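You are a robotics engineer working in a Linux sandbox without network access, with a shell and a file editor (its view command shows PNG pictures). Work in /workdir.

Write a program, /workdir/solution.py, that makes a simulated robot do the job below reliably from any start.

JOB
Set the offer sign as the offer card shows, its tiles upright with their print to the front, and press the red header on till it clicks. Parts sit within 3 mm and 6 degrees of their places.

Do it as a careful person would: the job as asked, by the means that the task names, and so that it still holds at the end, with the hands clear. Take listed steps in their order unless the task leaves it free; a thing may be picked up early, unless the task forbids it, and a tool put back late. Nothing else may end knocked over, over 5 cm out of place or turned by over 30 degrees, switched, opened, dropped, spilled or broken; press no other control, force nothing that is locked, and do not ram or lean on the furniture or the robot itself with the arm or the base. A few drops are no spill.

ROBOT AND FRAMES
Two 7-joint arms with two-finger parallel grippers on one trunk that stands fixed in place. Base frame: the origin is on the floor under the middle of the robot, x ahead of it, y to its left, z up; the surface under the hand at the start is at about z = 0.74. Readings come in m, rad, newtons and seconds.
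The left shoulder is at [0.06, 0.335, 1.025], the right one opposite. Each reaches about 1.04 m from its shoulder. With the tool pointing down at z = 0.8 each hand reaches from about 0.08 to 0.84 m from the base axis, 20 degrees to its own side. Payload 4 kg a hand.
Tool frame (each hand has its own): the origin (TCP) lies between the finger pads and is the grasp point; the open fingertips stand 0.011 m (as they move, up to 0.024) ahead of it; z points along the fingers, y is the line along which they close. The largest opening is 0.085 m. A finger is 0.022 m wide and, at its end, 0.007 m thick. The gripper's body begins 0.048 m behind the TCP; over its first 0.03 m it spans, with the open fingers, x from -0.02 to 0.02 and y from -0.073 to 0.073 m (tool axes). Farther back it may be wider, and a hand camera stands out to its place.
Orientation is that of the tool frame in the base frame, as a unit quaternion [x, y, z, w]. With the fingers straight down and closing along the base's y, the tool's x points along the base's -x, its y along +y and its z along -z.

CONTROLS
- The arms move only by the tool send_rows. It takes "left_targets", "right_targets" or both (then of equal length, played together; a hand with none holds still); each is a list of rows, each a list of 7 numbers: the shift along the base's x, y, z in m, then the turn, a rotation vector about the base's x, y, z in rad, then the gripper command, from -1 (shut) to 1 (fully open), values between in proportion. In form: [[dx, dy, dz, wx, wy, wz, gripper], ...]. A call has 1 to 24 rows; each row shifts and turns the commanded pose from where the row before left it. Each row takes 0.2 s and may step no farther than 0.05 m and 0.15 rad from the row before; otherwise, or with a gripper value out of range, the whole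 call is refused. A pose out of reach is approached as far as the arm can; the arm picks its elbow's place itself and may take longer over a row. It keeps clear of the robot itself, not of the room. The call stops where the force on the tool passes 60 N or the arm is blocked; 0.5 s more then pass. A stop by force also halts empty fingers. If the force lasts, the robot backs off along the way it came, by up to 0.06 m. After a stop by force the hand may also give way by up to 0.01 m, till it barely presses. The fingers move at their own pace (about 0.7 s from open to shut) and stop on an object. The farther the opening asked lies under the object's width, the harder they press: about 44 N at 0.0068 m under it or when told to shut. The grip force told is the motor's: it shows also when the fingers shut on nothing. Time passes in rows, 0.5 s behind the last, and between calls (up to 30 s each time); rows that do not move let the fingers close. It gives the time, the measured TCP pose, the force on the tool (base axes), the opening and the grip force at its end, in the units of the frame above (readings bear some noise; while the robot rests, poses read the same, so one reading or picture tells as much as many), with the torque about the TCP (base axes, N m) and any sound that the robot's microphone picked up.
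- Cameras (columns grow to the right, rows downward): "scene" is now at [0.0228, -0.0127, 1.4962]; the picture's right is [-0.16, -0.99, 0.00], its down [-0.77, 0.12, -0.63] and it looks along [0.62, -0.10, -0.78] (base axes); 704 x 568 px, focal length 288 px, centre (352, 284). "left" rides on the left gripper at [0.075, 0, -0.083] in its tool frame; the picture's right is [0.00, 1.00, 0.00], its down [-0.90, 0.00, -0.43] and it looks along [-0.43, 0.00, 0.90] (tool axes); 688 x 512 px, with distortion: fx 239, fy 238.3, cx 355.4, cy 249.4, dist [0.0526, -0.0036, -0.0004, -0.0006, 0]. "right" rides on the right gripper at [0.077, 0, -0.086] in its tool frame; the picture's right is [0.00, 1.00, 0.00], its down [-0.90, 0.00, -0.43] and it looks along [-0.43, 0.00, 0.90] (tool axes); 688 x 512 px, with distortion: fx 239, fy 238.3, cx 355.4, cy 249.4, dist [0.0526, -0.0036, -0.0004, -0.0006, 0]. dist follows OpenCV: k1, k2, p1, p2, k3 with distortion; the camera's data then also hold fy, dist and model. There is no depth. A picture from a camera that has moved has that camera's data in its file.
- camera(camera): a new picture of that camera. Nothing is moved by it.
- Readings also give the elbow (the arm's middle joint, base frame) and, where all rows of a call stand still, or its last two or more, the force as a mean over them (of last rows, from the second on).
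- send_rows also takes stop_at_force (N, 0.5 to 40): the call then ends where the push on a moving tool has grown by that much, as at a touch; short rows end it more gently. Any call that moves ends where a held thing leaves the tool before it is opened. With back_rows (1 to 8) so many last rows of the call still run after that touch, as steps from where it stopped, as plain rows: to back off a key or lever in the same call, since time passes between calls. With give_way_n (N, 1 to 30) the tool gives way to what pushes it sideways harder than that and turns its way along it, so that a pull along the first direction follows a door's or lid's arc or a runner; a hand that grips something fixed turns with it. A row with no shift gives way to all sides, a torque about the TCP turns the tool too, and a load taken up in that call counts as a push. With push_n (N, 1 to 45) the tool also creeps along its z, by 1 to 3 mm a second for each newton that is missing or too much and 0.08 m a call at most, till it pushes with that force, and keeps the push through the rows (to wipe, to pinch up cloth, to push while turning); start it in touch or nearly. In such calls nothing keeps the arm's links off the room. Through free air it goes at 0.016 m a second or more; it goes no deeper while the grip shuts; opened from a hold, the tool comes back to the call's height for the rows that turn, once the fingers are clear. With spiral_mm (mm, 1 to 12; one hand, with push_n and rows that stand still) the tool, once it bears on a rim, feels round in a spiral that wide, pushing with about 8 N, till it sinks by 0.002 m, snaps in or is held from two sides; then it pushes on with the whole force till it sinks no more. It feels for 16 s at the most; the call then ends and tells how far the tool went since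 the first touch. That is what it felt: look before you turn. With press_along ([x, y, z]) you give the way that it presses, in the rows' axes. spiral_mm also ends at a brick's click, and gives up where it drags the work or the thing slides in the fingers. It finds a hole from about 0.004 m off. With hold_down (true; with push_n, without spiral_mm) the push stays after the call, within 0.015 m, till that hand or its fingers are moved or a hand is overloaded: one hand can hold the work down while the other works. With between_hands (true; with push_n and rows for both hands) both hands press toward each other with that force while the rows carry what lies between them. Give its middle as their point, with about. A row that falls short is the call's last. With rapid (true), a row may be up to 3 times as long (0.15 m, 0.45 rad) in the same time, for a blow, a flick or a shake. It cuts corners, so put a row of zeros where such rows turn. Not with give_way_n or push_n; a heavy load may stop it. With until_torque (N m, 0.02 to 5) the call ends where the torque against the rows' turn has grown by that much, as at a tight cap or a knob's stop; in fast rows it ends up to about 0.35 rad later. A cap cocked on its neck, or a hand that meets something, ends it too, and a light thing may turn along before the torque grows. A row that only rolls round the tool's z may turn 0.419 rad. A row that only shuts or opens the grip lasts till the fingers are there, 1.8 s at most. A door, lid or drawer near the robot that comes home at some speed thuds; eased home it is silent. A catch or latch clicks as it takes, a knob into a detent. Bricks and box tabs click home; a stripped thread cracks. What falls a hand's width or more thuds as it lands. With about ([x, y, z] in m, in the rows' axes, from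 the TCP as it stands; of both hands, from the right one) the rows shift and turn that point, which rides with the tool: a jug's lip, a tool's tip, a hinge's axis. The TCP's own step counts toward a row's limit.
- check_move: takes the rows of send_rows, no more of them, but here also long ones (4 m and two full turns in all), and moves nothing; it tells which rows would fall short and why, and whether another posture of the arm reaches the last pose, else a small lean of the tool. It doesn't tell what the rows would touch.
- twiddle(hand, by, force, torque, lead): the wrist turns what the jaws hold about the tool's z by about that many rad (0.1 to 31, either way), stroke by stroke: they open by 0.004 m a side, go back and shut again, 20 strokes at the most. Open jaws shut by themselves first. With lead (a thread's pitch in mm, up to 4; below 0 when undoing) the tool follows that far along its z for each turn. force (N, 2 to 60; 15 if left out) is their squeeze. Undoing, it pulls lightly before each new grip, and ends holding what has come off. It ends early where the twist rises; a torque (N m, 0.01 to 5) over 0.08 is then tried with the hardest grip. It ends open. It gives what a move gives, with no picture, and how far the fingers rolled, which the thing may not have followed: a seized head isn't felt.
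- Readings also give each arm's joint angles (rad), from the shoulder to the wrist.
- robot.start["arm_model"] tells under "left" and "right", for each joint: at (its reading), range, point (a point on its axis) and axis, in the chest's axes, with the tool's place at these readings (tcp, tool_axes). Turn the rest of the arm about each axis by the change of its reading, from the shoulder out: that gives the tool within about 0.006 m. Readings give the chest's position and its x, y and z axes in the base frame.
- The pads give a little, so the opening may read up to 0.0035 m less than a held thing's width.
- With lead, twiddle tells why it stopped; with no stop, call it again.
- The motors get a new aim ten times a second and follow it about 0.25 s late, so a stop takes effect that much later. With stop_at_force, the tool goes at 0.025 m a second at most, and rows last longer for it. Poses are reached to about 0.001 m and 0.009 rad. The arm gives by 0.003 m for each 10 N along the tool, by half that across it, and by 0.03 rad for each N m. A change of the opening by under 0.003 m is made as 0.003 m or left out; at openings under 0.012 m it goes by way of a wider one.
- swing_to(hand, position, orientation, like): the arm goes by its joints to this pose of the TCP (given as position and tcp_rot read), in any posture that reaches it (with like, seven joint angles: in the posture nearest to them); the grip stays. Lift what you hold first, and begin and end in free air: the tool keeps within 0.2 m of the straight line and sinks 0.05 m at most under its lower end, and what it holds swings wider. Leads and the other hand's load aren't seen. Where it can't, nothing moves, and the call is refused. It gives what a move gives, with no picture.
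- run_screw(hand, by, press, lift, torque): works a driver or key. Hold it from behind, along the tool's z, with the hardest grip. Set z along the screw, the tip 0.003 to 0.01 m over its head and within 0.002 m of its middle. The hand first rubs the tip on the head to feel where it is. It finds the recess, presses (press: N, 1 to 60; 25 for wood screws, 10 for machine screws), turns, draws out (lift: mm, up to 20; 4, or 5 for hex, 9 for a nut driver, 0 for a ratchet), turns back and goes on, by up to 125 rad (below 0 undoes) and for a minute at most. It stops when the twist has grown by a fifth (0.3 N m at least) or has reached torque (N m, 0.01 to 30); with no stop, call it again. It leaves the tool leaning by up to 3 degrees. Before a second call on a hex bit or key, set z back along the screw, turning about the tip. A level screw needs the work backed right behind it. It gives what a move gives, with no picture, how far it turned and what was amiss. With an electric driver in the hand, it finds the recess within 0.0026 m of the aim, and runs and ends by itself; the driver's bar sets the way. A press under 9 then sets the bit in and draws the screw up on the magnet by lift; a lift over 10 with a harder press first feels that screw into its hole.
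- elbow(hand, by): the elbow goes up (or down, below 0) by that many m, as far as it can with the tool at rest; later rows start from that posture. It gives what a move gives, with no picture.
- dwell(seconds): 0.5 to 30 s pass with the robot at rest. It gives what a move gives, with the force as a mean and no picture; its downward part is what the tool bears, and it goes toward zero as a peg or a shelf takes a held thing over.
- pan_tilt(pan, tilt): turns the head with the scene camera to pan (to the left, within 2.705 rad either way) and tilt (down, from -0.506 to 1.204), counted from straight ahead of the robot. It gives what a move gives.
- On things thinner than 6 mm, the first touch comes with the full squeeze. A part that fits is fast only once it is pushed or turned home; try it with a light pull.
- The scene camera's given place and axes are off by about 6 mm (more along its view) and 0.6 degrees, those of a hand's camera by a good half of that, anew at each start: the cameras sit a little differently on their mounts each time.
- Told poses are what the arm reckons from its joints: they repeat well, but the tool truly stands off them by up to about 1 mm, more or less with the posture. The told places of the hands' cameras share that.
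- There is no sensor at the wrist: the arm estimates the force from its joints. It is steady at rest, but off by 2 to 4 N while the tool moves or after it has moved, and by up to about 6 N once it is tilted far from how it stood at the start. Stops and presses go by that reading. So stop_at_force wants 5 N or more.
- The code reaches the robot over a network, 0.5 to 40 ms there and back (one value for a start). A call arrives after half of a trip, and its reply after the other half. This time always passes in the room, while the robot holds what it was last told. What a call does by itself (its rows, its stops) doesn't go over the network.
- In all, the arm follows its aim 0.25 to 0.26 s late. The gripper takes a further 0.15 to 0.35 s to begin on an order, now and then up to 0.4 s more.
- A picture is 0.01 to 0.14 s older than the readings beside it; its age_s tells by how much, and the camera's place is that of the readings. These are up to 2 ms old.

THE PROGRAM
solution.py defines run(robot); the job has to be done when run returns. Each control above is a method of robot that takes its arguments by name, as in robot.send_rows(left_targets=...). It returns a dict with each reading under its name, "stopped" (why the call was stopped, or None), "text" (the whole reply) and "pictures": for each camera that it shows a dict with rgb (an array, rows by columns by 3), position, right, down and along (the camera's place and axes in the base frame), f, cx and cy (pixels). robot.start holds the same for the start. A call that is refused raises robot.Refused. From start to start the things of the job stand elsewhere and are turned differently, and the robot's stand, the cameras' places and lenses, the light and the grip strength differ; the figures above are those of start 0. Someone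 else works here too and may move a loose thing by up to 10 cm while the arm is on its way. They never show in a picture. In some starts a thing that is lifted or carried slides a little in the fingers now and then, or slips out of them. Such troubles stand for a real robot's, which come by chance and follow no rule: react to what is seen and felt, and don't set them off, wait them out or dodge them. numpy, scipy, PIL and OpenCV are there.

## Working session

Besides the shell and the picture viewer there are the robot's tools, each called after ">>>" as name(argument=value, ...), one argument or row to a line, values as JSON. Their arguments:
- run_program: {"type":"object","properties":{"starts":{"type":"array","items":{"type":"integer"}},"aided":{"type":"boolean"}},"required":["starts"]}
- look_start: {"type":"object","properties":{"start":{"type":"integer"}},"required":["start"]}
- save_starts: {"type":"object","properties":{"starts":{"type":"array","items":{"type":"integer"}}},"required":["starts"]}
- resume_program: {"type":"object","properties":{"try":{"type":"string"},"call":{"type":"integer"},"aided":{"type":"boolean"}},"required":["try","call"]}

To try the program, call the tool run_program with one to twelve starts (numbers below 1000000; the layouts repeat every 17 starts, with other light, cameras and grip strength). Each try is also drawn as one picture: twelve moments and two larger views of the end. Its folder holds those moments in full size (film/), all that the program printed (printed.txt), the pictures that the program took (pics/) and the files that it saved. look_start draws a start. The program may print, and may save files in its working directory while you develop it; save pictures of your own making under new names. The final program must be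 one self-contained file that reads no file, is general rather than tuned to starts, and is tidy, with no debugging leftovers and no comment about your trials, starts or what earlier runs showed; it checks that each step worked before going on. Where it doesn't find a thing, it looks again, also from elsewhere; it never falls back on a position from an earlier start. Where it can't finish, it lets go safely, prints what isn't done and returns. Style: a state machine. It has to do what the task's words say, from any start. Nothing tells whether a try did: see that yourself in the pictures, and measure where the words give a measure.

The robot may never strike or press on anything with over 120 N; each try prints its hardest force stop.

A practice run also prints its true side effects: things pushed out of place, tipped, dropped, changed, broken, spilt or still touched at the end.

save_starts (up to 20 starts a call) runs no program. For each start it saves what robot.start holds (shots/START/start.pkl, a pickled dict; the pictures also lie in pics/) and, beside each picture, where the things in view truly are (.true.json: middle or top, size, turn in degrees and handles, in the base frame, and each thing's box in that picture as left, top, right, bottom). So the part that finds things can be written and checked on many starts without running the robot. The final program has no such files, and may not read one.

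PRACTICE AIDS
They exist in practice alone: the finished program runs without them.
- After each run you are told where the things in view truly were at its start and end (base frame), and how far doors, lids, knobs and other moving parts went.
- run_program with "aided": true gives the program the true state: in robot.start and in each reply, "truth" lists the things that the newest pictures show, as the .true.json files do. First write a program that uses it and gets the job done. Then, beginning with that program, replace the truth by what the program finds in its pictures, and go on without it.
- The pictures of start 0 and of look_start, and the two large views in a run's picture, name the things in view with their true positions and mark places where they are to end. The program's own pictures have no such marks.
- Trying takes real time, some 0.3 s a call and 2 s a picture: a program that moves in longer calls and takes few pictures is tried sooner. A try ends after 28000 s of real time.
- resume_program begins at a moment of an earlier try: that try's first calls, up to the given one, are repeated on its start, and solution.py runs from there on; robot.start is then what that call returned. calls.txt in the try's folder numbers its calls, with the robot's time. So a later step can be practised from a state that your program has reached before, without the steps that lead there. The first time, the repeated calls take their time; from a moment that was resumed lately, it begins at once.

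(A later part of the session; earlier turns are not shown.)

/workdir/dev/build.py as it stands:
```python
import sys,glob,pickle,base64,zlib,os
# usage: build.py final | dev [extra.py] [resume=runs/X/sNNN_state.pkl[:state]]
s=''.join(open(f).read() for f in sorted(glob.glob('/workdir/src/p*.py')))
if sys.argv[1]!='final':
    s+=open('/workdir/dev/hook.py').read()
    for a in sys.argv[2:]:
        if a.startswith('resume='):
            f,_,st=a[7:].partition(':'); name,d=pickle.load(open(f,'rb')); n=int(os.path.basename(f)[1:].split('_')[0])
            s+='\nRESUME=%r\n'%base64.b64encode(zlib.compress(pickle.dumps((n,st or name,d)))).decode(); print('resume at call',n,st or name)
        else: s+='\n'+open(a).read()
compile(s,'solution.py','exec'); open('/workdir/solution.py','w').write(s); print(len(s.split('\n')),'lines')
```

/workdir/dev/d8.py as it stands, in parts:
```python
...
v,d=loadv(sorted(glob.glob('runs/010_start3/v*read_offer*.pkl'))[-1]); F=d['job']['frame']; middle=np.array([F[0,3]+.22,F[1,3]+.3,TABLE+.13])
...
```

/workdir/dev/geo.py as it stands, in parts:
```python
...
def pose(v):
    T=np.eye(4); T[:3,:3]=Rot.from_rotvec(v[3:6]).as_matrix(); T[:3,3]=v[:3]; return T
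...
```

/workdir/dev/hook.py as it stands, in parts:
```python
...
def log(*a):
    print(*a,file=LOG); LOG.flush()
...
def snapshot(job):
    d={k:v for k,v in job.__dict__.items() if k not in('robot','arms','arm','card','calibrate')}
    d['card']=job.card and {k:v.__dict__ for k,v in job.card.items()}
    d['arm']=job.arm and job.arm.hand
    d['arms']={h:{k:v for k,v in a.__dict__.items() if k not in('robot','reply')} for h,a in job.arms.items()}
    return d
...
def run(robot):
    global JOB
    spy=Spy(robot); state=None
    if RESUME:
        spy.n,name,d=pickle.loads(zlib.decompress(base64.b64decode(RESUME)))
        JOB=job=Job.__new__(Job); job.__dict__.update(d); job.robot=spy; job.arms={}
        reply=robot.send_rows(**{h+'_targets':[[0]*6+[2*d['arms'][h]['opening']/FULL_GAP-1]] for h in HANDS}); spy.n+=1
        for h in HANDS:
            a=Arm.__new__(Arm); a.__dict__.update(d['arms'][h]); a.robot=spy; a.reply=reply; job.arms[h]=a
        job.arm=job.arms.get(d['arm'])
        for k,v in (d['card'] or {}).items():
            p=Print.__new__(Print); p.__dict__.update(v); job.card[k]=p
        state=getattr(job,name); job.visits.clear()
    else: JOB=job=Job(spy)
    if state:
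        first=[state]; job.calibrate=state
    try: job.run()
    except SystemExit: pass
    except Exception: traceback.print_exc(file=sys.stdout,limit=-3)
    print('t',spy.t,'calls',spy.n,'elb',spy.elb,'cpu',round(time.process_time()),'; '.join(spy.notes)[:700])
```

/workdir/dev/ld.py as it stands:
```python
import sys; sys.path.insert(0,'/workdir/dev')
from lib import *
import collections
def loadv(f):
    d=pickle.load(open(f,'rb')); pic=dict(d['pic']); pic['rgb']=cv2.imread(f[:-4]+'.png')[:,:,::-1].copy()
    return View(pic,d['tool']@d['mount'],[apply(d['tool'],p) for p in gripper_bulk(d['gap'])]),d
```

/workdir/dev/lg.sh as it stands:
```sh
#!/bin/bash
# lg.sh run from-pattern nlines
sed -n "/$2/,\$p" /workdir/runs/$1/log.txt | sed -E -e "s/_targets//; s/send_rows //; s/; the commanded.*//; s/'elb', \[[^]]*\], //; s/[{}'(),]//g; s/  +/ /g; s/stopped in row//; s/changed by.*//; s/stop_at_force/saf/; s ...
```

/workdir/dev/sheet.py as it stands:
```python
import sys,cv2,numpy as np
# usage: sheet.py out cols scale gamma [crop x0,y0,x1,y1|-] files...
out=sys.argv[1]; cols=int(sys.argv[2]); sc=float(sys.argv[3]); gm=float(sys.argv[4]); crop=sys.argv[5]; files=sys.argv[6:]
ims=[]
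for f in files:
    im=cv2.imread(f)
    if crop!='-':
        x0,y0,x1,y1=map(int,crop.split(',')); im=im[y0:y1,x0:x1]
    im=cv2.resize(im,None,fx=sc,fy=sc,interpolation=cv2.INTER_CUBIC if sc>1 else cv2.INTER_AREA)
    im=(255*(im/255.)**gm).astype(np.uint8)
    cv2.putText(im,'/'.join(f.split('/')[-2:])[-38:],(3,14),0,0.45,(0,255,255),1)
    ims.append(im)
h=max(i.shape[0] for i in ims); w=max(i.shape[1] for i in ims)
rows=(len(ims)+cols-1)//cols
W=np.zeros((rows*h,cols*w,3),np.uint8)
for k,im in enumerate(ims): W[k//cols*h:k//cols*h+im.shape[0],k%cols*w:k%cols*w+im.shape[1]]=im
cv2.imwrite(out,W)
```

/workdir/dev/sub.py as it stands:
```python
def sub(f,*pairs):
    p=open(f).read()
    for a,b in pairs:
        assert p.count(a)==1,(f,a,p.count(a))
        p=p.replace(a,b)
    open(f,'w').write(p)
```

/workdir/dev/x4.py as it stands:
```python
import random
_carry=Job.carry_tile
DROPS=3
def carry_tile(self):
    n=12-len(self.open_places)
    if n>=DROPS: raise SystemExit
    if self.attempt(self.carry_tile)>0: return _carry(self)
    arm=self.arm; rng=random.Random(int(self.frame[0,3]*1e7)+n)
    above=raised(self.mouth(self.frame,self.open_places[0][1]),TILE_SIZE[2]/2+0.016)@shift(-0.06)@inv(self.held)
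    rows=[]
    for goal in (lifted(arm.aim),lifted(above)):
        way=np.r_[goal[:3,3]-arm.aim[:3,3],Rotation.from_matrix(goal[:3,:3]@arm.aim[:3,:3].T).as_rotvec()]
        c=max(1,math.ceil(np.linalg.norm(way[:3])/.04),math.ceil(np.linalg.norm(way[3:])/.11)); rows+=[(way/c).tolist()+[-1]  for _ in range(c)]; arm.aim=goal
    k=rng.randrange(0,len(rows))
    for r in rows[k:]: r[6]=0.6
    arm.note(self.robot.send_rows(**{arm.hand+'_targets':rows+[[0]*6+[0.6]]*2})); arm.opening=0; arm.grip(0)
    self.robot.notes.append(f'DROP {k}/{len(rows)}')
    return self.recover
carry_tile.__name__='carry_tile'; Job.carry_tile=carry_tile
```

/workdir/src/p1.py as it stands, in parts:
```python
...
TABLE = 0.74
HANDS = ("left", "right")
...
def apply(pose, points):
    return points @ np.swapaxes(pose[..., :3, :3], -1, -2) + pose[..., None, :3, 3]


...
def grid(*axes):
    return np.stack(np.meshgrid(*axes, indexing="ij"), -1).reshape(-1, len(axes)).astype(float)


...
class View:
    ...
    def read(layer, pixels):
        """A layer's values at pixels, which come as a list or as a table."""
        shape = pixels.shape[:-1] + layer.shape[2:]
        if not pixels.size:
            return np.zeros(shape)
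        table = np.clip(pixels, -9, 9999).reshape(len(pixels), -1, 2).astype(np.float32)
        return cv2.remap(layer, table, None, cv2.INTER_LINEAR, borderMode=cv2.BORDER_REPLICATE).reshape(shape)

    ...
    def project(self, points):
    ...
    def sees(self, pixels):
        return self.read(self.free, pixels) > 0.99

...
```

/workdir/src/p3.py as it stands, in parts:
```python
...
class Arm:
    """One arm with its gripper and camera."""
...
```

>>> run_program(
  starts=[0,1,2,3],
)

```text
start 0: the program ran to its end; ended at 93 s after 37 calls; force stops 0; side effects: offer rupee is still touched; picture: runs/018_start0/film.png
truly, at the start (base frame, m): letter n tile middle [0.535, 0.218, 0.769], turned -65.0 degrees; figure seven tile middle [0.565, 0.155, 0.769], turned -65.0 degrees; letter s tile middle [0.595, 0.092, 0.769], turned -65.0 degrees; stroke tile middle [0.612, 0.255, 0.769], turned -65.0 degrees; letter d tile middle [0.672, 0.128, 0.769], turned -65.0 degrees; letter l tile middle [0.688, 0.291, 0.769], turned -65.0 degrees; letter p tile middle [0.557, -0.287, 0.769], turned -114.0 degrees; letter y tile middle [0.528, -0.351, 0.769], turned -114.0 degrees; rupee tile middle [0.499, -0.414, 0.769], turned -114.0 degrees; letter i tile middle [0.634, -0.322, 0.769], turned -114.0 degrees; figure nine tile middle [0.605, -0.386, 0.769], turned -114.0 degrees; letter o tile middle [0.576, -0.449, 0.769], turned -114.0 degrees; red sign header middle [0.505, -0.072, 0.759], turned -63.0 degrees; figure six tile middle [0.642, 0.192, 0.769], turned -65.0 degrees; tile stand middle [0.642, 0.192, 0.748], turned -65.0 degrees; tile stand middle [0.605, -0.386, 0.748], turned -114.0 degrees
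truly, at the end (base frame, m): letter n tile middle [0.535, 0.218, 0.769], turned -65.0 degrees; figure seven tile middle [0.565, 0.155, 0.769], turned -65.0 degrees; letter s tile middle [0.595, 0.092, 0.769], turned -65.0 degrees; stroke tile middle [0.612, 0.255, 0.769], turned -65.0 degrees; letter d tile middle [0.672, 0.128, 0.769], turned -65.0 degrees; letter l tile middle [0.688, 0.291, 0.769], turned -65.0 degrees; letter p tile middle [0.557, -0.287, 0.769], turned -114.0 degrees; letter y tile middle [0.528, -0.351, 0.769], turned -114.0 degrees; rupee tile middle [0.499, -0.414, 0.794], turned -114.0 degrees; letter i tile middle [0.634, -0.322, 0.769], turned -114.0 degrees; figure nine tile middle [0.605, -0.386, 0.769], turned -114.0 degrees; letter o tile middle [0.576, -0.449, 0.769], turned -114.0 degrees; red sign header middle [0.505, -0.072, 0.759], turned -63.0 degrees; tile stand middle [0.605, -0.386, 0.748], turned -114.0 degrees; figure one tile middle [0.683, -0.421, 0.769], turned -114.0 degrees; red bumper middle [0.57, -0.64, 0.751], turned -90.0 degrees
Traceback (most recent call last):
  File "solution.py", line 1526, in run
    try: job.run()
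         ~~~~~~~^^
  File "solution.py", line 1440, in run
    state = self.step(state)
  File "solution.py", line 1501, in step
    pickle.dump((r.state,snapshot(self)),open(f's{r.n:03d}_{r.state}.pkl','wb'))
    ~~~~~~~~~~~^^^^^^^^^^^^^^^^^^^^^^^^^^^^^^^^^^^^^^^^^^^^^^^^^^^^^^^^^^^^^^^^^
_pickle.PicklingError: Can't pickle <class '<run_path>.Solid'>: import of module '<run_path>' failed
t 93.2 calls 37 elb 0.314 cpu 3

start 1: the program ran to its end; ended at 101 s after 37 calls; force stops 0; side effects: offer rupee is still touched; picture: runs/018_start1/film.png
truly, at the start (base frame, m): letter n tile middle [0.5, 0.3, 0.769], turned -114.0 degrees; figure seven tile middle [0.472, 0.236, 0.769], turned -114.0 degrees; letter s tile middle [0.443, 0.172, 0.769], turned -114.0 degrees; stroke tile middle [0.578, 0.265, 0.769], turned -114.0 degrees; letter d tile middle [0.521, 0.138, 0.769], turned -114.0 degrees; letter l tile middle [0.655, 0.231, 0.769], turned -114.0 degrees; letter p tile middle [0.568, -0.312, 0.769], turned -65.0 degrees; letter y tile middle [0.598, -0.376, 0.769], turned -65.0 degrees; rupee tile middle [0.627, -0.439, 0.769], turned -65.0 degrees; letter i tile middle [0.645, -0.276, 0.769], turned -65.0 degrees; figure nine tile middle [0.675, -0.34, 0.769], turned -65.0 degrees; letter o tile middle [0.704, -0.403, 0.769], turned -65.0 degrees; red sign header middle [0.525, -0.063, 0.759], turned -105.0 degrees; figure six tile middle [0.549, 0.201, 0.769], turned -114.0 degrees; tile stand middle [0.549, 0.201, 0.748], turned -114.0 degrees
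truly, at the end (base frame, m): letter n tile middle [0.5, 0.3, 0.769], turned -114.0 degrees; figure seven tile middle [0.472, 0.236, 0.769], turned -114.0 degrees; letter s tile middle [0.443, 0.172, 0.769], turned -114.0 degrees; stroke tile middle [0.578, 0.265, 0.769], turned -114.0 degrees; letter d tile middle [0.521, 0.138, 0.769], turned -114.0 degrees; letter l tile middle [0.655, 0.231, 0.769], turned -114.0 degrees; letter p tile middle [0.568, -0.312, 0.769], turned -65.0 degrees; letter y tile middle [0.598, -0.376, 0.769], turned -65.0 degrees; rupee tile middle [0.627, -0.439, 0.794], turned -65.0 degrees; letter i tile middle [0.645, -0.276, 0.769], turned -65.0 degrees; figure nine tile middle [0.675, -0.34, 0.769], turned -65.0 degrees; letter o tile middle [0.704, -0.403, 0.769], turned -65.0 degrees; red sign header middle [0.525, -0.063, 0.759], turned -105.0 degrees; tile stand middle [0.675, -0.34, 0.748], turned -65.0 degrees; thick washer middle [0.66, -0.59, 0.743], turned -90.0 degrees; red bumper middle [0.57, -0.59, 0.751], turned -90.0 degrees
Traceback (most recent call last):
  File "solution.py", line 1526, in run
    try: job.run()
         ~~~~~~~^^
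  File "solution.py", line 1440, in run
    state = self.step(state)
  File "solution.py", line 1501, in step
    pickle.dump((r.state,snapshot(self)),open(f's{r.n:03d}_{r.state}.pkl','wb'))
    ~~~~~~~~~~~^^^^^^^^^^^^^^^^^^^^^^^^^^^^^^^^^^^^^^^^^^^^^^^^^^^^^^^^^^^^^^^^^
_pickle.PicklingError: Can't pickle <class '<run_path>.Solid'>: import of module '<run_path>' failed
t 100.9 calls 37 elb 0.3191 cpu 3

start 2: the program ran to its end; ended at 101 s after 38 calls; force stops 0; side effects: offer rupee is still touched; picture: runs/018_start2/film.png
truly, at the start (base frame, m): letter n tile middle [0.553, 0.241, 0.769], turned -72.0 degrees; figure seven tile middle [0.574, 0.174, 0.769], turned -72.0 degrees; letter s tile middle [0.596, 0.108, 0.769], turned -72.0 degrees; stroke tile middle [0.633, 0.267, 0.769], turned -72.0 degrees; letter d tile middle [0.677, 0.134, 0.769], turned -72.0 degrees; letter l tile middle [0.714, 0.293, 0.769], turned -72.0 degrees; letter p tile middle [0.478, -0.258, 0.769], turned -85.0 degrees; letter y tile middle [0.484, -0.328, 0.769], turned -85.0 degrees; rupee tile middle [0.491, -0.398, 0.769], turned -85.0 degrees; letter i tile middle [0.563, -0.25, 0.769], turned -85.0 degrees; figure nine tile middle [0.569, -0.32, 0.769], turned -85.0 degrees; letter o tile middle [0.576, -0.39, 0.769], turned -85.0 degrees; red sign header middle [0.608, -0.063, 0.759], turned -103.0 degrees; tile stand middle [0.569, -0.32, 0.748], turned -85.0 degrees
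truly, at the end (base frame, m): letter n tile middle [0.553, 0.241, 0.769], turned -72.0 degrees; figure seven tile middle [0.574, 0.174, 0.769], turned -72.0 degrees; letter s tile middle [0.596, 0.108, 0.769], turned -72.0 degrees; stroke tile middle [0.633, 0.267, 0.769], turned -72.0 degrees; letter d tile middle [0.677, 0.134, 0.769], turned -72.0 degrees; letter l tile middle [0.714, 0.293, 0.769], turned -72.0 degrees; letter p tile middle [0.478, -0.258, 0.769], turned -85.0 degrees; letter y tile middle [0.484, -0.328, 0.769], turned -85.0 degrees; rupee tile middle [0.492, -0.398, 0.794], turned -85.0 degrees; letter i tile middle [0.563, -0.25, 0.769], turned -85.0 degrees; figure nine tile middle [0.569, -0.32, 0.769], turned -85.0 degrees; letter o tile middle [0.576, -0.39, 0.769], turned -85.0 degrees; red sign header middle [0.608, -0.063, 0.759], turned -103.0 degrees; tile stand middle [0.569, -0.32, 0.748], turned -85.0 degrees; figure one tile middle [0.654, -0.312, 0.769], turned -85.0 degrees; red bumper middle [0.62, -0.59, 0.751], turned -90.0 degrees
Traceback (most recent call last):
  File "solution.py", line 1526, in run
    try: job.run()
         ~~~~~~~^^
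  File "solution.py", line 1440, in run
    state = self.step(state)
  File "solution.py", line 1501, in step
    pickle.dump((r.state,snapshot(self)),open(f's{r.n:03d}_{r.state}.pkl','wb'))
    ~~~~~~~~~~~^^^^^^^^^^^^^^^^^^^^^^^^^^^^^^^^^^^^^^^^^^^^^^^^^^^^^^^^^^^^^^^^^
_pickle.PicklingError: Can't pickle <class '<run_path>.Solid'>: import of module '<run_path>' failed
t 101.3 calls 38 elb 0.318 cpu 3

start 3: the program ran to its end; ended at 100 s after 37 calls; force stops 0; side effects: offer rupee is still touched; picture: runs/018_start3/film.png
truly, at the start (base frame, m): letter n tile middle [0.449, 0.27, 0.769], turned -77.0 degrees; figure seven tile middle [0.465, 0.201, 0.769], turned -77.0 degrees; letter s tile middle [0.481, 0.133, 0.769], turned -77.0 degrees; stroke tile middle [0.532, 0.289, 0.769], turned -77.0 degrees; letter d tile middle [0.563, 0.153, 0.769], turned -77.0 degrees; letter l tile middle [0.614, 0.308, 0.769], turned -77.0 degrees; letter p tile middle [0.536, -0.26, 0.769], turned -106.0 degrees; letter y tile middle [0.517, -0.327, 0.769], turned -106.0 degrees; rupee tile middle [0.498, -0.394, 0.769], turned -106.0 degrees; letter i tile middle [0.617, -0.283, 0.769], turned -106.0 degrees; figure nine tile middle [0.598, -0.35, 0.769], turned -106.0 degrees; letter o tile middle [0.579, -0.418, 0.769], turned -106.0 degrees; red sign header middle [0.557, -0.093, 0.759], turned -78.0 degrees; figure six tile middle [0.547, 0.221, 0.769], turned -77.0 degrees; tile stand middle [0.547, 0.221, 0.748], turned -77.0 degrees
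truly, at the end (base frame, m): letter n tile middle [0.449, 0.27, 0.769], turned -77.0 degrees; figure seven tile middle [0.465, 0.201, 0.769], turned -77.0 degrees; letter s tile middle [0.481, 0.133, 0.769], turned -77.0 degrees; stroke tile middle [0.532, 0.289, 0.769], turned -77.0 degrees; letter d tile middle [0.563, 0.153, 0.769], turned -77.0 degrees; letter l tile middle [0.614, 0.308, 0.769], turned -77.0 degrees; letter p tile middle [0.536, -0.26, 0.769], turned -106.0 degrees; letter y tile middle [0.517, -0.327, 0.769], turned -106.0 degrees; rupee tile middle [0.497, -0.394, 0.794], turned -106.0 degrees; letter i tile middle [0.617, -0.283, 0.769], turned -106.0 degrees; figure nine tile middle [0.598, -0.35, 0.769], turned -106.0 degrees; letter o tile middle [0.579, -0.418, 0.769], turned -106.0 degrees; red sign header middle [0.557, -0.093, 0.759], turned -78.0 degrees; tile stand middle [0.598, -0.35, 0.748], turned -106.0 degrees; figure one tile middle [0.68, -0.373, 0.769], turned -106.0 degrees; red bumper middle [0.57, -0.59, 0.751], turned -90.0 degrees
Traceback (most recent call last):
  File "solution.py", line 1526, in run
    try: job.run()
         ~~~~~~~^^
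  File "solution.py", line 1440, in run
    state = self.step(state)
  File "solution.py", line 1501, in step
    pickle.dump((r.state,snapshot(self)),open(f's{r.n:03d}_{r.state}.pkl','wb'))
    ~~~~~~~~~~~^^^^^^^^^^^^^^^^^^^^^^^^^^^^^^^^^^^^^^^^^^^^^^^^^^^^^^^^^^^^^^^^^
_pickle.PicklingError: Can't pickle <class '<run_path>.Solid'>: import of module '<run_path>' failed
t 99.6 calls 37 elb 0.3202 cpu 3
```

```bash
cd /workdir && python3 - <<'E'
import sys; sys.path.insert(0,'/workdir/dev')
from sub import sub
sub('/workdir/dev/hook.py',("    d['arm']=job.arm","    d['shape']=next((k for k in('TILE','HEADER') if globals()[k] is job.shape),None)\n    d['arm']=job.arm"),
("        job.arm=job.arms.get(d['arm'])","        job.arm=job.arms.get(d['arm']); job.shape=globals().get(d.get('shape'))"))
E
python3 dev/build.py dev dev/x4.py
```

```text
1551 lines
```

>>> run_program(
  starts=[0,1,2],
)

```text
start 0: the program ran to its end; ended at 547 s after 253 calls; force stops 0; side effects: none; picture: runs/019_start0/film.png
truly, at the start (base frame, m): letter n tile middle [0.535, 0.218, 0.769], turned -65.0 degrees; figure seven tile middle [0.565, 0.155, 0.769], turned -65.0 degrees; letter s tile middle [0.595, 0.092, 0.769], turned -65.0 degrees; stroke tile middle [0.612, 0.255, 0.769], turned -65.0 degrees; letter d tile middle [0.672, 0.128, 0.769], turned -65.0 degrees; letter l tile middle [0.688, 0.291, 0.769], turned -65.0 degrees; letter p tile middle [0.557, -0.287, 0.769], turned -114.0 degrees; letter y tile middle [0.528, -0.351, 0.769], turned -114.0 degrees; rupee tile middle [0.499, -0.414, 0.769], turned -114.0 degrees; letter i tile middle [0.634, -0.322, 0.769], turned -114.0 degrees; figure nine tile middle [0.605, -0.386, 0.769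], turned -114.0 degrees; letter o tile middle [0.576, -0.449, 0.769], turned -114.0 degrees; red sign header middle [0.505, -0.072, 0.759], turned -63.0 degrees; figure six tile middle [0.642, 0.192, 0.769], turned -65.0 degrees; tile stand middle [0.642, 0.192, 0.748], turned -65.0 degrees; tile stand middle [0.605, -0.386, 0.748], turned -114.0 degrees
truly, at the end (base frame, m): letter n tile middle [0.535, 0.218, 0.769], turned -65.0 degrees; figure seven tile middle [0.605, -0.019, 0.749], turned -100.0 degrees; letter s tile middle [0.595, 0.092, 0.769], turned -65.0 degrees; stroke tile middle [0.612, 0.255, 0.769], turned -65.0 degrees; letter d tile middle [0.672, 0.128, 0.769], turned -65.0 degrees; letter l tile middle [0.688, 0.291, 0.769], turned -65.0 degrees; letter p tile middle [0.557, -0.287, 0.769], turned -115.0 degrees; letter y tile middle [0.528, -0.35, 0.769], turned -115.0 degrees; rupee tile middle [0.67, -0.033, 0.785], turned -89.0 degrees; letter i tile middle [0.634, -0.322, 0.769], turned -115.0 degrees; figure nine tile middle [0.605, -0.386, 0.769], turned -115.0 degrees; letter o tile middle [0.576, -0.449, 0.769], turned -115.0 degrees; red sign header middle [0.505, -0.072, 0.759], turned -63.0 degrees; figure six tile middle [0.642, 0.192, 0.769], turned -65.0 degrees; tile stand middle [0.605, -0.386, 0.748], turned -115.0 degrees; tile stand middle [0.642, 0.192, 0.748], turned -65.0 degrees
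Not done: the step 'pick_tile' keeps failing; 11 tiles are missing and the header isn't on.
t 546.6 calls 253 elb 0.312 cpu 12 #38 carry_tile: thud; DROP 3/15; #39 REC; #72 carry_tile: thud; DROP 10/12; #73 REC; pick; #96 REC; drag; again recover/11; pick; #121 REC; drag; again recover/11; pick; #146 REC; drag; again recover/11; pick; #171 REC; drag; again recover/11; pick; #196 REC; drag; again recover/11; pick; #221 REC; drag; again recover/11; pick; #246 REC; drag; again recover/11

start 1: the program ran to its end; ended at 660 s after 314 calls; force stops 0; side effects: none; picture: runs/019_start1/film.png
truly, at the start (base frame, m): letter n tile middle [0.5, 0.3, 0.769], turned -114.0 degrees; figure seven tile middle [0.472, 0.236, 0.769], turned -114.0 degrees; letter s tile middle [0.443, 0.172, 0.769], turned -114.0 degrees; stroke tile middle [0.578, 0.265, 0.769], turned -114.0 degrees; letter d tile middle [0.521, 0.138, 0.769], turned -114.0 degrees; letter l tile middle [0.655, 0.231, 0.769], turned -114.0 degrees; letter p tile middle [0.568, -0.312, 0.769], turned -65.0 degrees; letter y tile middle [0.598, -0.376, 0.769], turned -65.0 degrees; rupee tile middle [0.627, -0.439, 0.769], turned -65.0 degrees; letter i tile middle [0.645, -0.276, 0.769], turned -65.0 degrees; figure nine tile middle [0.675, -0.34, 0.769], turned -65.0 degrees; letter o tile middle [0.704, -0.403, 0.769], turned -65.0 degrees; red sign header middle [0.525, -0.063, 0.759], turned -105.0 degrees; figure six tile middle [0.549, 0.201, 0.769], turned -114.0 degrees; tile stand middle [0.549, 0.201, 0.748], turned -114.0 degrees
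truly, at the end (base frame, m): letter n tile middle [0.5, 0.3, 0.769], turned -114.0 degrees; figure seven tile middle [0.406, -0.036, 0.744], turned -180.0 degrees; letter s tile middle [0.443, 0.172, 0.769], turned -114.0 degrees; stroke tile middle [0.578, 0.265, 0.769], turned -114.0 degrees; letter d tile middle [0.521, 0.138, 0.769], turned -114.0 degrees; letter l tile middle [0.655, 0.231, 0.769], turned -114.0 degrees; letter p tile middle [0.568, -0.312, 0.769], turned -65.0 degrees; letter y tile middle [0.597, -0.375, 0.769], turned -65.0 degrees; rupee tile middle [0.67, 0.017, 0.785], turned -90.0 degrees; letter i tile middle [0.645, -0.276, 0.769], turned -65.0 degrees; figure nine tile middle [0.675, -0.34, 0.769], turned -65.0 degrees; letter o tile middle [0.704, -0.403, 0.769], turned -65.0 degrees; red sign header middle [0.525, -0.063, 0.759], turned -105.0 degrees; figure six tile middle [0.549, 0.201, 0.769], turned -114.0 degrees; tile stand middle [0.549, 0.201, 0.748], turned -114.0 degrees; red bumper middle [0.57, -0.59, 0.751], turned -90.0 degrees
Not done: the step 'find_dropped_tile' keeps failing; 11 tiles are missing and the header isn't on.
t 660.2 calls 314 elb 0.3291 cpu 11 #38 carry_tile: thud; DROP 1/17; #39 REC; pick; #65 refused; #66 refused; #69 refused; #96 carry_tile: thud; DROP 10/13; #97 REC; pick; drag; pick; drag; pick; drag; pick; drag; pick; shift; drag; find_; find_

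start 2: the program ran to its end; ended at 639 s after 334 calls; force stops 0; side effects: none; picture: runs/019_start2/film.png
truly, at the start (base frame, m): letter n tile middle [0.553, 0.241, 0.769], turned -72.0 degrees; figure seven tile middle [0.574, 0.174, 0.769], turned -72.0 degrees; letter s tile middle [0.596, 0.108, 0.769], turned -72.0 degrees; stroke tile middle [0.633, 0.267, 0.769], turned -72.0 degrees; letter d tile middle [0.677, 0.134, 0.769], turned -72.0 degrees; letter l tile middle [0.714, 0.293, 0.769], turned -72.0 degrees; letter p tile middle [0.478, -0.258, 0.769], turned -85.0 degrees; letter y tile middle [0.484, -0.328, 0.769], turned -85.0 degrees; rupee tile middle [0.491, -0.398, 0.769], turned -85.0 degrees; letter i tile middle [0.563, -0.25, 0.769], turned -85.0 degrees; figure nine tile middle [0.569, -0.32, 0.769], turned -85.0 degrees; letter o tile middle [0.576, -0.39, 0.769], turned -85.0 degrees; red sign header middle [0.608, -0.063, 0.759], turned -103.0 degrees; tile stand middle [0.569, -0.32, 0.748], turned -85.0 degrees
truly, at the end (base frame, m): letter n tile middle [0.553, 0.241, 0.769], turned -72.0 degrees; figure seven tile middle [0.574, 0.174, 0.769], turned -72.0 degrees; letter s tile middle [0.596, 0.108, 0.769], turned -72.0 degrees; stroke tile middle [0.633, 0.267, 0.769], turned -72.0 degrees; letter d tile middle [0.677, 0.134, 0.769], turned -72.0 degrees; letter l tile middle [0.714, 0.293, 0.769], turned -72.0 degrees; letter p tile middle [0.478, -0.258, 0.769], turned -85.0 degrees; letter y tile middle [0.484, -0.328, 0.769], turned -85.0 degrees; rupee tile middle [0.519, -0.396, 0.76], turned -80.0 degrees; letter i tile middle [0.563, -0.25, 0.769], turned -85.0 degrees; figure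 nine tile middle [0.569, -0.32, 0.769], turned -85.0 degrees; letter o tile middle [0.576, -0.39, 0.769], turned -85.0 degrees; red sign header middle [0.608, -0.063, 0.759], turned -103.0 degrees; tile stand middle [0.569, -0.32, 0.748], turned -85.0 degrees; figure six tile middle [0.655, 0.2, 0.769], turned -72.0 degrees; figure one tile middle [0.654, -0.312, 0.769], turned -85.0 degrees
Not done: the step 'pick_tile' keeps failing; 12 tiles are missing and the header isn't on.
t 638.8 calls 334 elb 0.318 cpu 10 #39 carry_tile: thud; DROP 2/17; #40 REC; find_; find_; find_; find_; find_; find_; find_
```

```bash
cd /workdir && bash dev/lg.sh 019_start0 "STATE find_dropped_tile" 30; echo ======; bash dev/lg.sh 019_start1 "STATE pick_dropped_tile" 75 | grep -v "left: . t\|right: . t"; python3 dev/sheet.py pics/a.png 3 0.62 0.8 - $(ls runs/019_start0/v*find_dropped*.png | head -2) $(ls runs/019_start1/v1[0-3]*dropped*.png | head -3 | tail -2) $(ls runs/019_start2/v*find_dropped*.png | head -2)
```

```text
STATE find_dropped_tile after call 81 t 175.3 open 11
 #82 left: 5 t 176.8 l [0.561 0.1525 0.9902] F [1.8 1.9 1.8] gap 0.062 [0.3 0.9 -1.1] 
 #83 swing_to t 178.5 l [0.3895 0.0106 1.0503] F [0.2 0.6 3.4] gap 0.062 [0.4 1.0 -1.2] 
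 #84 left: 2 t 179.4 l [0.3903 0.0108 1.0502] F [0.4 0.6 3.4] gap 0.062 [0.4 1.0 -1.2] 
 #85 look v085_find_dropped_tile_l
 #86 swing_to t 180.9 l [0.3304 -0.07 1.1003] F [0.9 -0.7 1.8] gap 0.062 [0.4 1.3 -1.3] 
 #87 left: 2 t 181.8 l [0.3296 -0.0695 1.1] F [1.0 0.9 2.4] gap 0.062 [0.4 1.3 -1.3] 
 #88 look v088_find_dropped_tile_l
 #89 swing_to t 188.2 l [0.4502 0.2302 1.0803] F [1.0 -0.4 2.3] gap 0.062 [-0.1 0.9 -0.1] 
 #90 left: 2 t 189.2 l [0.4502 0.2303 1.0804] F [1.0 -0.3 2.3] gap 0.062 [-0.1 0.9 -0.1] 
 #91 swing_to t 196.8 r [0.5303 -0.0718 1.0499] F [0.8 -2.2 -1.0] gap 0.0568 [0.0 1.5 0.3] 
 #92 right: 3 t 197.9 r [0.5301 -0.0721 0.9866] F [1.5 -0.7 1.1] gap 0.0568 [0.0 1.3 0.3] 
 #93 look v093_find_dropped_tile_r
 fit TILE any 0.78 [ -0.8 0.1 1.3 -12.4 -0.1 0.1] at [ 0.6083 -0.0192 0.7448]
STATE pick_dropped_tile after call 93 t 197.9 open 11
STATE drag_tile after call 93 t 197.9 open 11
 #94 right: 3 t 200.0 r [0.5296 -0.072 1.0502] F [1.3 -0.2 -0.1] gap 0.0 [0.0 1.5 0.3] 
 #95 swing_to t 206.8 r [0.5595 -0.0125 1.0499] F [1.9 -0.4 -1.3] gap 0.0 [0.7 1.5 -1.8] 
 #96 right: 7 t 207.9 r [0.6021 -0.0127 0.9884] F [2.9 0.3 -0.9] gap 0.0 [0.8 1.4 -1.9] 
STATE recover after call 96 t 207.9 open 11
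 #97 right: 3 t 209.0 r [0.5589 -0.0131 1.0496] F [3.5 -0.1 0.6] gap 0.0 [0.8 1.5 -1.8] 
 #98 swing_to t 217.4 r [0.45 -0.4496 1.0801] F [2.6 1.2 0.3] gap 0.0 [-0.5 1.0 0.8] 
 #99 right: 2 t 218.3 r [0.4501 -0.4496 1.0801] F [2.6 1.1 0.3] gap 0.0 [-0.5 1.0 0.8] 
STATE check_tile after call 99 t 218.3 open 11
 #100 right: 10 t 220.8 r [0.4901 -0.1488 0.9893] F [0.6 -0.5 0.4] gap 0.0 [-1.0 0.8 0.5] 
 #101 look v101_check_tile_r
 fit FRAME dark 0.97 [ 0.4 -0. -0.2 0. 0. 2.3] at [ 0.6706 -0.1094 0.7398]
STATE pick_tile after call 101 t 220.8 open 11
 #102 swing_to t 223.2 r [0.4496 -0.4495 1.0802] F [1.5 0.3 -0.1] gap 0.0 [-0.5 1.0 0.9] 
 #103 right: 2 t 224.1 r [0.4496 -0.4494 1.08] F [1.3 0.3 0.2] gap 0.0 [-0.5 1.0 0.9] 
======
STATE pick_dropped_tile after call 55 t 145.9 open 12
 #57 swing_to t 154.2 r [0.5602 -0.4214 1.0496] F [0.6 0.6 1.3] gap 0.062 [-0.0 1.4 2.4] 
 #59 look v059_pick_dropped_tile_r
 fit TILE any 0.72 [-0.6 0.1 0.2 2.6 -2. -0. ] at [ 0.6509 -0.4323 0.7606]
 #60 right: 7 saf: 10 t 159.2 r [0.6426 -0.4213 0.7792] F [-0.9 1.9 1.5] gap 0.062 [0.0 0.9 2.3] 
 #61 look v061_pick_dropped_tile_r
 fit TILE any 0.7 [-0.5 0. 0.8 -1.6 -1.1 -0.2] at [ 0.6504 -0.4317 0.7605]
STATE carry_tile after call 63 t 162.3 open 12
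 #65 swing_to REFUSED it found no way there; nothing moved
 #66 swing_to REFUSED it found no way there; nothing moved
 #67 swing_to t 167.7 r [0.5611 -0.3116 1.05] F [-0.6 2.2 1.1] gap 0.044 [-0.4 0.8 2.2] 
 #68 swing_to t 172.3 r [0.56 -0.2028 1.0499] F [0.9 2.9 2.8] gap 0.044 [-1.4 0.3 2.5] 
 #69 swing_to REFUSED it found no way there; nothing moved
 #70 swing_to t 176.1 r [0.5601 -0.0928 1.0497] F [1.4 3.0 3.0] gap 0.044 [-1.7 -0.8 1.8] 
 #71 swing_to t 181.2 r [0.5602 0.0166 1.05] F [0.5 4.4 5.4] gap 0.044 [-1.1 -1.4 0.3] 
STATE insert_tile after call 73 t 183.6 open 12
 #74 look v074_insert_tile_r
 fit FRAME dark 0.78 [-1.5 -1.4 0.2 -5.6 -1.4 14.3] at [ 0.6697 -0.0619 0.7402]
 fit TILE any 0.66 [ 0.6 0.2 -1.1 0.2 1.6 0.8] at [0.6716 0.0169 0.952 ]
 #76 look v076_insert_tile_r
 fit FRAME dark 0.85 [-0.8 0.1 1.2 0.2 1. -3.9] at [ 0.6704 -0.0604 0.7412]
 fit TILE any 0.79 [ 0.2 0.1 -0.7 -0.4 -20.1 0.8] at [0.6681 0.0162 0.943 ]
 #78 look v078_insert_tile_r
 fit FRAME dark 0.88 [-0.3 0. 1.3 -0.1 -1. -0.9] at [ 0.671 -0.0605 0.7413]
 fit TILE any 0.84 [ 0.2 -0. -0.6 -0.3 -17.5 1. ] at [0.67 0.0172 0.9448]
 #80 right: 6 saf: 8 t 188.1 r [0.6514 0.0165 0.936] F [2.7 5.5 5.7] gap 0.044 [-0.9 -1.3 0.2] 
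STATE check_tile after call 81 t 189.3 open 12
 #83 swing_to t 197.4 r [0.4911 -0.1008 1.0504] F [-0.4 4.2 1.7] gap 0.0548 [0.4 0.7 -0.9] 
 #85 look v085_check_tile_r
 fit FRAME dark 1.0 [-0.2 0.4 -0.1 -0.1 -1.3 -0.8] at [ 0.671 -0.0601 0.7399]
STATE pick_tile after call 85 t 198.6 open 11
 #87 swing_to t 205.2 r [0.4501 -0.4001 1.0797] F [1.0 1.6 0.7] gap 0.0548 [-0.4 1.0 0.6] 
 #89 swing_to t 209.7 l [0.4695 0.2379 0.9904] F [0.3 0.8 1.3] gap 0.0852 [-0.5 0.7 0.7] 
 #91 look v091_pick_tile_l
 fit STAND wood 0.83 [-0.7 -1.1 -0.3 -0.1 -2.3 0.9] at [0.5495 0.2012 0.7397]
 fit STANDING_TILE any 1.0 [ 0.3 0. -0.1 0.1 1.8 -0.9] at [0.4722 0.2357 0.7689]
 #92 left: 6 saf: 10 t 214.3 l [0.4688 0.2371 0.7951] F [0.6 0.3 -0.2] gap 0.0624 [-1.8 0.4 2.0] 
 #93 look v093_pick_tile_l
 fit STANDING_TILE any 0.9 [ 0.1 -0.4 -0.6 0.2 1.9 -3.4] at [0.4721 0.2353 0.7683]
STATE carry_tile after call 95 t 217.6 open 11
 #96 left: 15 t 221.4 l [0.6066 -0.0343 0.9897] F [-1.0 0.8 0.9] gap 0.0676 [-0.7 1.2 -0.2] thud
STATE recover after call 97 t 223.2 open 11
 #98 swing_to t 227.1 l [0.4501 0.28 1.0796] F [0.3 0.2 0.6] gap 0.0 [-0.2 0.9 0.1] 
STATE check_tile after call 99 t 228.0 open 11
 #100 left: 10 t 231.3 l [0.4917 -0.0205 0.989] F [-0.4 1.9 1.1] gap 0.0 [-0.5 0.7 -0.3] 
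 #101 look v101_check_tile_l
 fit FRAME dark 0.93 [-0.3 0.4 0.5 2.2 -3.7 0. ] at [ 0.6709 -0.0601 0.7405]
STATE pick_tile after call 101 t 231.3 open 11
 #102 swing_to t 235.3 l [0.4685 0.2377 0.9902] F [0.3 0.6 0.9] gap 0.0 [-0.5 0.7 0.8] 
 #104 look v104_pick_tile_l
 fit STAND wood 0.85 [ 0.2 -0. -0.3 -0.4 -2.2 -1.4] at [0.5497 0.2011 0.7397]
STATE find_dropped_tile after call 104 t 237.6 open 11
 #106 swing_to t 244.3 l [0.3916 0.0589 1.0499] F [1.1 1.4 1.7] gap 0.062 [0.3 0.9 -1.0] 
```

View /workdir/pics/a.png

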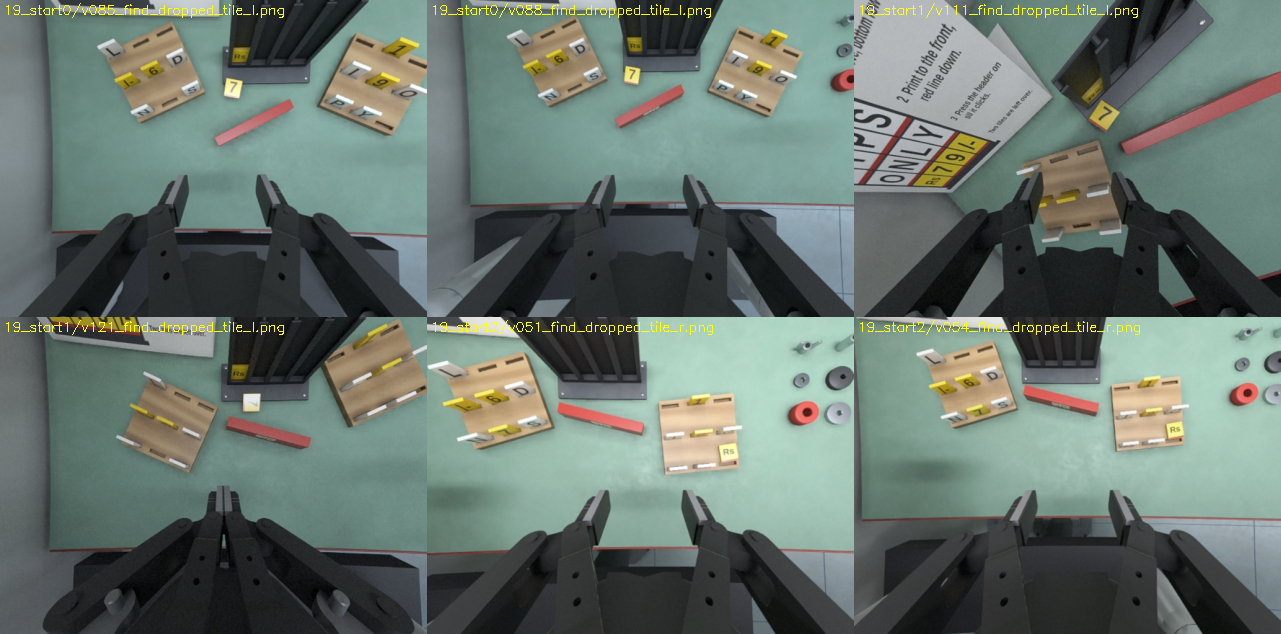

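```bash
cd /workdir && grep -E "^ *9[56]\b" runs/019_start0/calls.txt | cut -c1-600; cat > dev/d14.py <<'E'
import sys; sys.path.insert(0,'/workdir/dev')
from ld import *
def tones(view):
    logs = np.log(cv2.GaussianBlur(view.image, (0, 0), 0.6) + 8)
    tone = np.dstack([logs[..., 0] - logs[..., 1], logs[..., 1] - logs[..., 2], logs.mean(2)])
    spots = view.project(grid(np.arange(0.3, 0.95, 0.02), np.arange(-0.6, 0.45, 0.02), [TABLE]))
    table = view.read(tone, spots[view.sees(spots)])
    return tone - np.median(table[table[:, 0] <= np.median(table[:, 0])], 0)
if __name__=='__main__':
  for f,tp in (('019_start0/v085_find_dropped_tile_l',(0.605, -0.019, 0.753)),('019_start0/v088_find_dropped_tile_l',(0.605, -0.019, 0.753)),('019_start1/v121_find_dropped_tile_l',(0.617,-0.012,.752)),('019_start2/v051_find_dropped_tile_r',(0.519, -0.396, 0.764)),('019_start2/v054_find_dropped_tile_r',(0.519, -0.396, 0.764))):
    v,d=loadv('runs/'+f+'.pkl'); t=tones(v); J=d['job']
    def q(name,P):
        px=v.project(P); x=v.read(t,px); print('  ',name,np.percentile(x,[10,50,90],axis=0).T.round(2).tolist(),np.median(v.read(v.image,px),0).round())
    print(f,v.pose[:3,3])
    q('tile',np.array(tp)+grid(np.linspace(-.012,.012,7),np.linspace(-.012,.012,7),[0]))
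    for h in HANDS: q('wood',apply(J['stands'][h],grid((-.03,-.025,.055,.06),np.linspace(-.09,.09,19),[.016])))
    q('plate',apply(J['frame'],grid((-.04,-.03,-.02),np.linspace(-.09,.0,19),[.006])))
E
python3 dev/d14.py
```

```text
95 206.8 s swing_to
96 207.9 s send_rows
019_start0/v085_find_dropped_tile_l [0.425  0.0117 1.1682]
   tile [[0.29, 0.31, 0.34], [0.1, 0.25, 0.42], [0.28, 0.53, 0.6]] [252. 243. 159.]
   wood [[0.46, 0.47, 0.49], [0.19, 0.21, 0.24], [-0.17, -0.11, -0.06]] [133. 111.  81.]
   wood [[0.44, 0.46, 0.47], [0.18, 0.2, 0.21], [-0.01, 0.05, 0.16]] [157. 132. 100.]
   plate [[0.2, 0.21, 0.22], [-0.18, -0.17, -0.16], [-0.49, -0.41, -0.36]] [70. 77. 86.]
019_start0/v088_find_dropped_tile_l [ 0.3643 -0.0688  1.218 ]
   tile [[0.34, 0.35, 0.36], [0.38, 0.57, 0.77], [-0.01, 0.33, 0.41]] [242. 226. 107.]
   wood [[0.47, 0.48, 0.49], [0.2, 0.22, 0.25], [-0.21, -0.15, -0.1]] [133. 110.  81.]
   wood [[0.44, 0.46, 0.48], [0.17, 0.2, 0.22], [-0.03, 0.02, 0.12]] [157. 132. 101.]
   plate [[0.2, 0.21, 0.22], [-0.17, -0.17, -0.16], [-0.52, -0.45, -0.41]] [69. 76. 85.]
019_start1/v121_find_dropped_tile_l [0.4224 0.061  1.1673]
   tile [[0.26, 0.27, 0.35], [-0.08, -0.07, 0.06], [0.2, 0.75, 0.77]] [224. 223. 214.]
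   wood [[0.43, 0.46, 0.48], [0.13, 0.19, 0.21], [-0.14, -0.04, 0.03]] [120. 100.  75.]
   wood [[0.45, 0.47, 0.48], [0.19, 0.21, 0.23], [-0.01, 0.03, 0.13]] [132. 107.  78.]
   plate [[0.2, 0.21, 0.23], [-0.18, -0.17, -0.15], [-0.51, -0.42, -0.37]] [58. 62. 69.]
019_start2/v051_find_dropped_tile_r [ 0.4725 -0.1806  1.1614]
   tile [[0.23, 0.23, 0.25], [0.17, 0.23, 0.31], [-0.0, 0.29, 0.38]] [244. 244. 166.]
   wood [[0.42, 0.43, 0.44], [0.2, 0.23, 0.26], [-0.18, -0.09, -0.03]] [181. 148. 104.]
   wood [[0.38, 0.4, 0.42], [0.07, 0.13, 0.16], [0.08, 0.13, 0.17]] [212. 179. 146.]
   plate [[0.19, 0.19, 0.2], [-0.17, -0.16, -0.15], [-0.46, -0.38, -0.32]] [ 99. 103. 111.]
019_start2/v054_find_dropped_tile_r [ 0.403  -0.101   1.2115]
   tile [[0.23, 0.25, 0.28], [0.47, 0.53, 0.69], [-0.17, 0.21, 0.3]] [239. 234. 126.]
   wood [[0.42, 0.43, 0.44], [0.2, 0.23, 0.25], [-0.15, -0.06, 0.0]] [176. 144. 103.]
   wood [[0.39, 0.41, 0.43], [0.11, 0.15, 0.19], [0.07, 0.1, 0.16]] [201. 167. 131.]
   plate [[0.18, 0.19, 0.2], [-0.17, -0.16, -0.16], [-0.46, -0.38, -0.32]] [ 93.  97. 104.]
```

```bash
cd /workdir && cat > dev/x5.py <<'E'
_note=Arm.note
def note(self,r):
    _note(self,r)
    if self.robot.n>=97: print(self.robot.n,r['stopped'],r['text'][:900]); raise SystemExit
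Arm.note=note
E
python3 dev/build.py dev dev/x5.py resume=runs/019_start0/s093_drag_tile.pkl
```

```text
resume at call 93 drag_tile
1539 lines
```

>>> resume_program(
  try="019_start0",
  call=93,
)

```text
start 0: the program ran to its end; ended at 208 s after 4 calls; force stops 0; side effects: none; picture: runs/020_start0/film.png
truly, at the start (base frame, m): letter n tile middle [0.535, 0.218, 0.769], turned -65.0 degrees; figure seven tile middle [0.565, 0.155, 0.769], turned -65.0 degrees; letter s tile middle [0.595, 0.092, 0.769], turned -65.0 degrees; stroke tile middle [0.612, 0.255, 0.769], turned -65.0 degrees; letter d tile middle [0.672, 0.128, 0.769], turned -65.0 degrees; letter l tile middle [0.688, 0.291, 0.769], turned -65.0 degrees; letter p tile middle [0.557, -0.287, 0.769], turned -114.0 degrees; letter y tile middle [0.528, -0.351, 0.769], turned -114.0 degrees; rupee tile middle [0.499, -0.414, 0.769], turned -114.0 degrees; letter i tile middle [0.634, -0.322, 0.769], turned -114.0 degrees; figure nine tile middle [0.605, -0.386, 0.769], turned -114.0 degrees; letter o tile middle [0.576, -0.449, 0.769], turned -114.0 degrees; red sign header middle [0.505, -0.072, 0.759], turned -63.0 degrees; figure six tile middle [0.642, 0.192, 0.769], turned -65.0 degrees; tile stand middle [0.642, 0.192, 0.748], turned -65.0 degrees; tile stand middle [0.605, -0.386, 0.748], turned -114.0 degrees
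truly, at the end (base frame, m): letter n tile middle [0.535, 0.218, 0.769], turned -65.0 degrees; figure seven tile middle [0.605, -0.019, 0.749], turned -100.0 degrees; letter s tile middle [0.595, 0.092, 0.769], turned -65.0 degrees; stroke tile middle [0.612, 0.255, 0.769], turned -65.0 degrees; letter d tile middle [0.672, 0.128, 0.769], turned -65.0 degrees; letter l tile middle [0.688, 0.291, 0.769], turned -65.0 degrees; letter p tile middle [0.557, -0.287, 0.769], turned -115.0 degrees; letter y tile middle [0.528, -0.35, 0.769], turned -115.0 degrees; rupee tile middle [0.67, -0.033, 0.785], turned -89.0 degrees; letter i tile middle [0.634, -0.322, 0.769], turned -115.0 degrees; figure nine tile middle [0.605, -0.386, 0.769], turned -115.0 degrees; letter o tile middle [0.576, -0.449, 0.769], turned -115.0 degrees; red sign header middle [0.505, -0.072, 0.759], turned -63.0 degrees; figure six tile middle [0.642, 0.192, 0.769], turned -65.0 degrees; tile stand middle [0.642, 0.192, 0.748], turned -65.0 degrees; offer card middle [0.894, 0.23, 0.873], turned -90.0 degrees
97 None time: 208.1
left_position: [0.4501, 0.2304, 1.0804]
left_tcp_rot: [0.977, 0.0, 0.216, 0.0]
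left_force: [1.7, -0.3, 1.4]
left_moment: [0.08, 0.26, -0.14]
left_finger_gap: 0.062
left_grip_force: 0.1
left_joint angles: [2.334, 0.176, 2.208, 1.923, -0.101, 0.894, -0.105]
left_elbow: [0.0171, 0.262, 1.4381]
right_position: [0.6018, -0.0132, 0.9886]
right_tcp_rot: [0.854, -0.353, 0.352, 0.145]
right_force: [2.2, 1.8, -1.2]
right_moment: [-0.52, 0.31, -0.65]
right_finger_gap: 0.0
right_grip_force: 24.6
right_joint angles: [0.899, 0.831, 0.042, 1.061, 0.763, 1.395, -1.852]
right_elbow: [0.2578, -0.09, 1.3079]
right hand out of reach, approached as far as the arm can: row 3 (row 3: the arm would meet the other arm; short by 0.034 m and 0.0 rad)
right joints allow a turn about the tool's z of: [1.92, -2.269]
chest position: [-0.0001, -0.0001, 1.0247]
chest axes: [[1.0, 0.0, 0.0], [0.0, 1.0, 0.0], 
t 208.1 calls 97 elb 0.262 cpu 1
```

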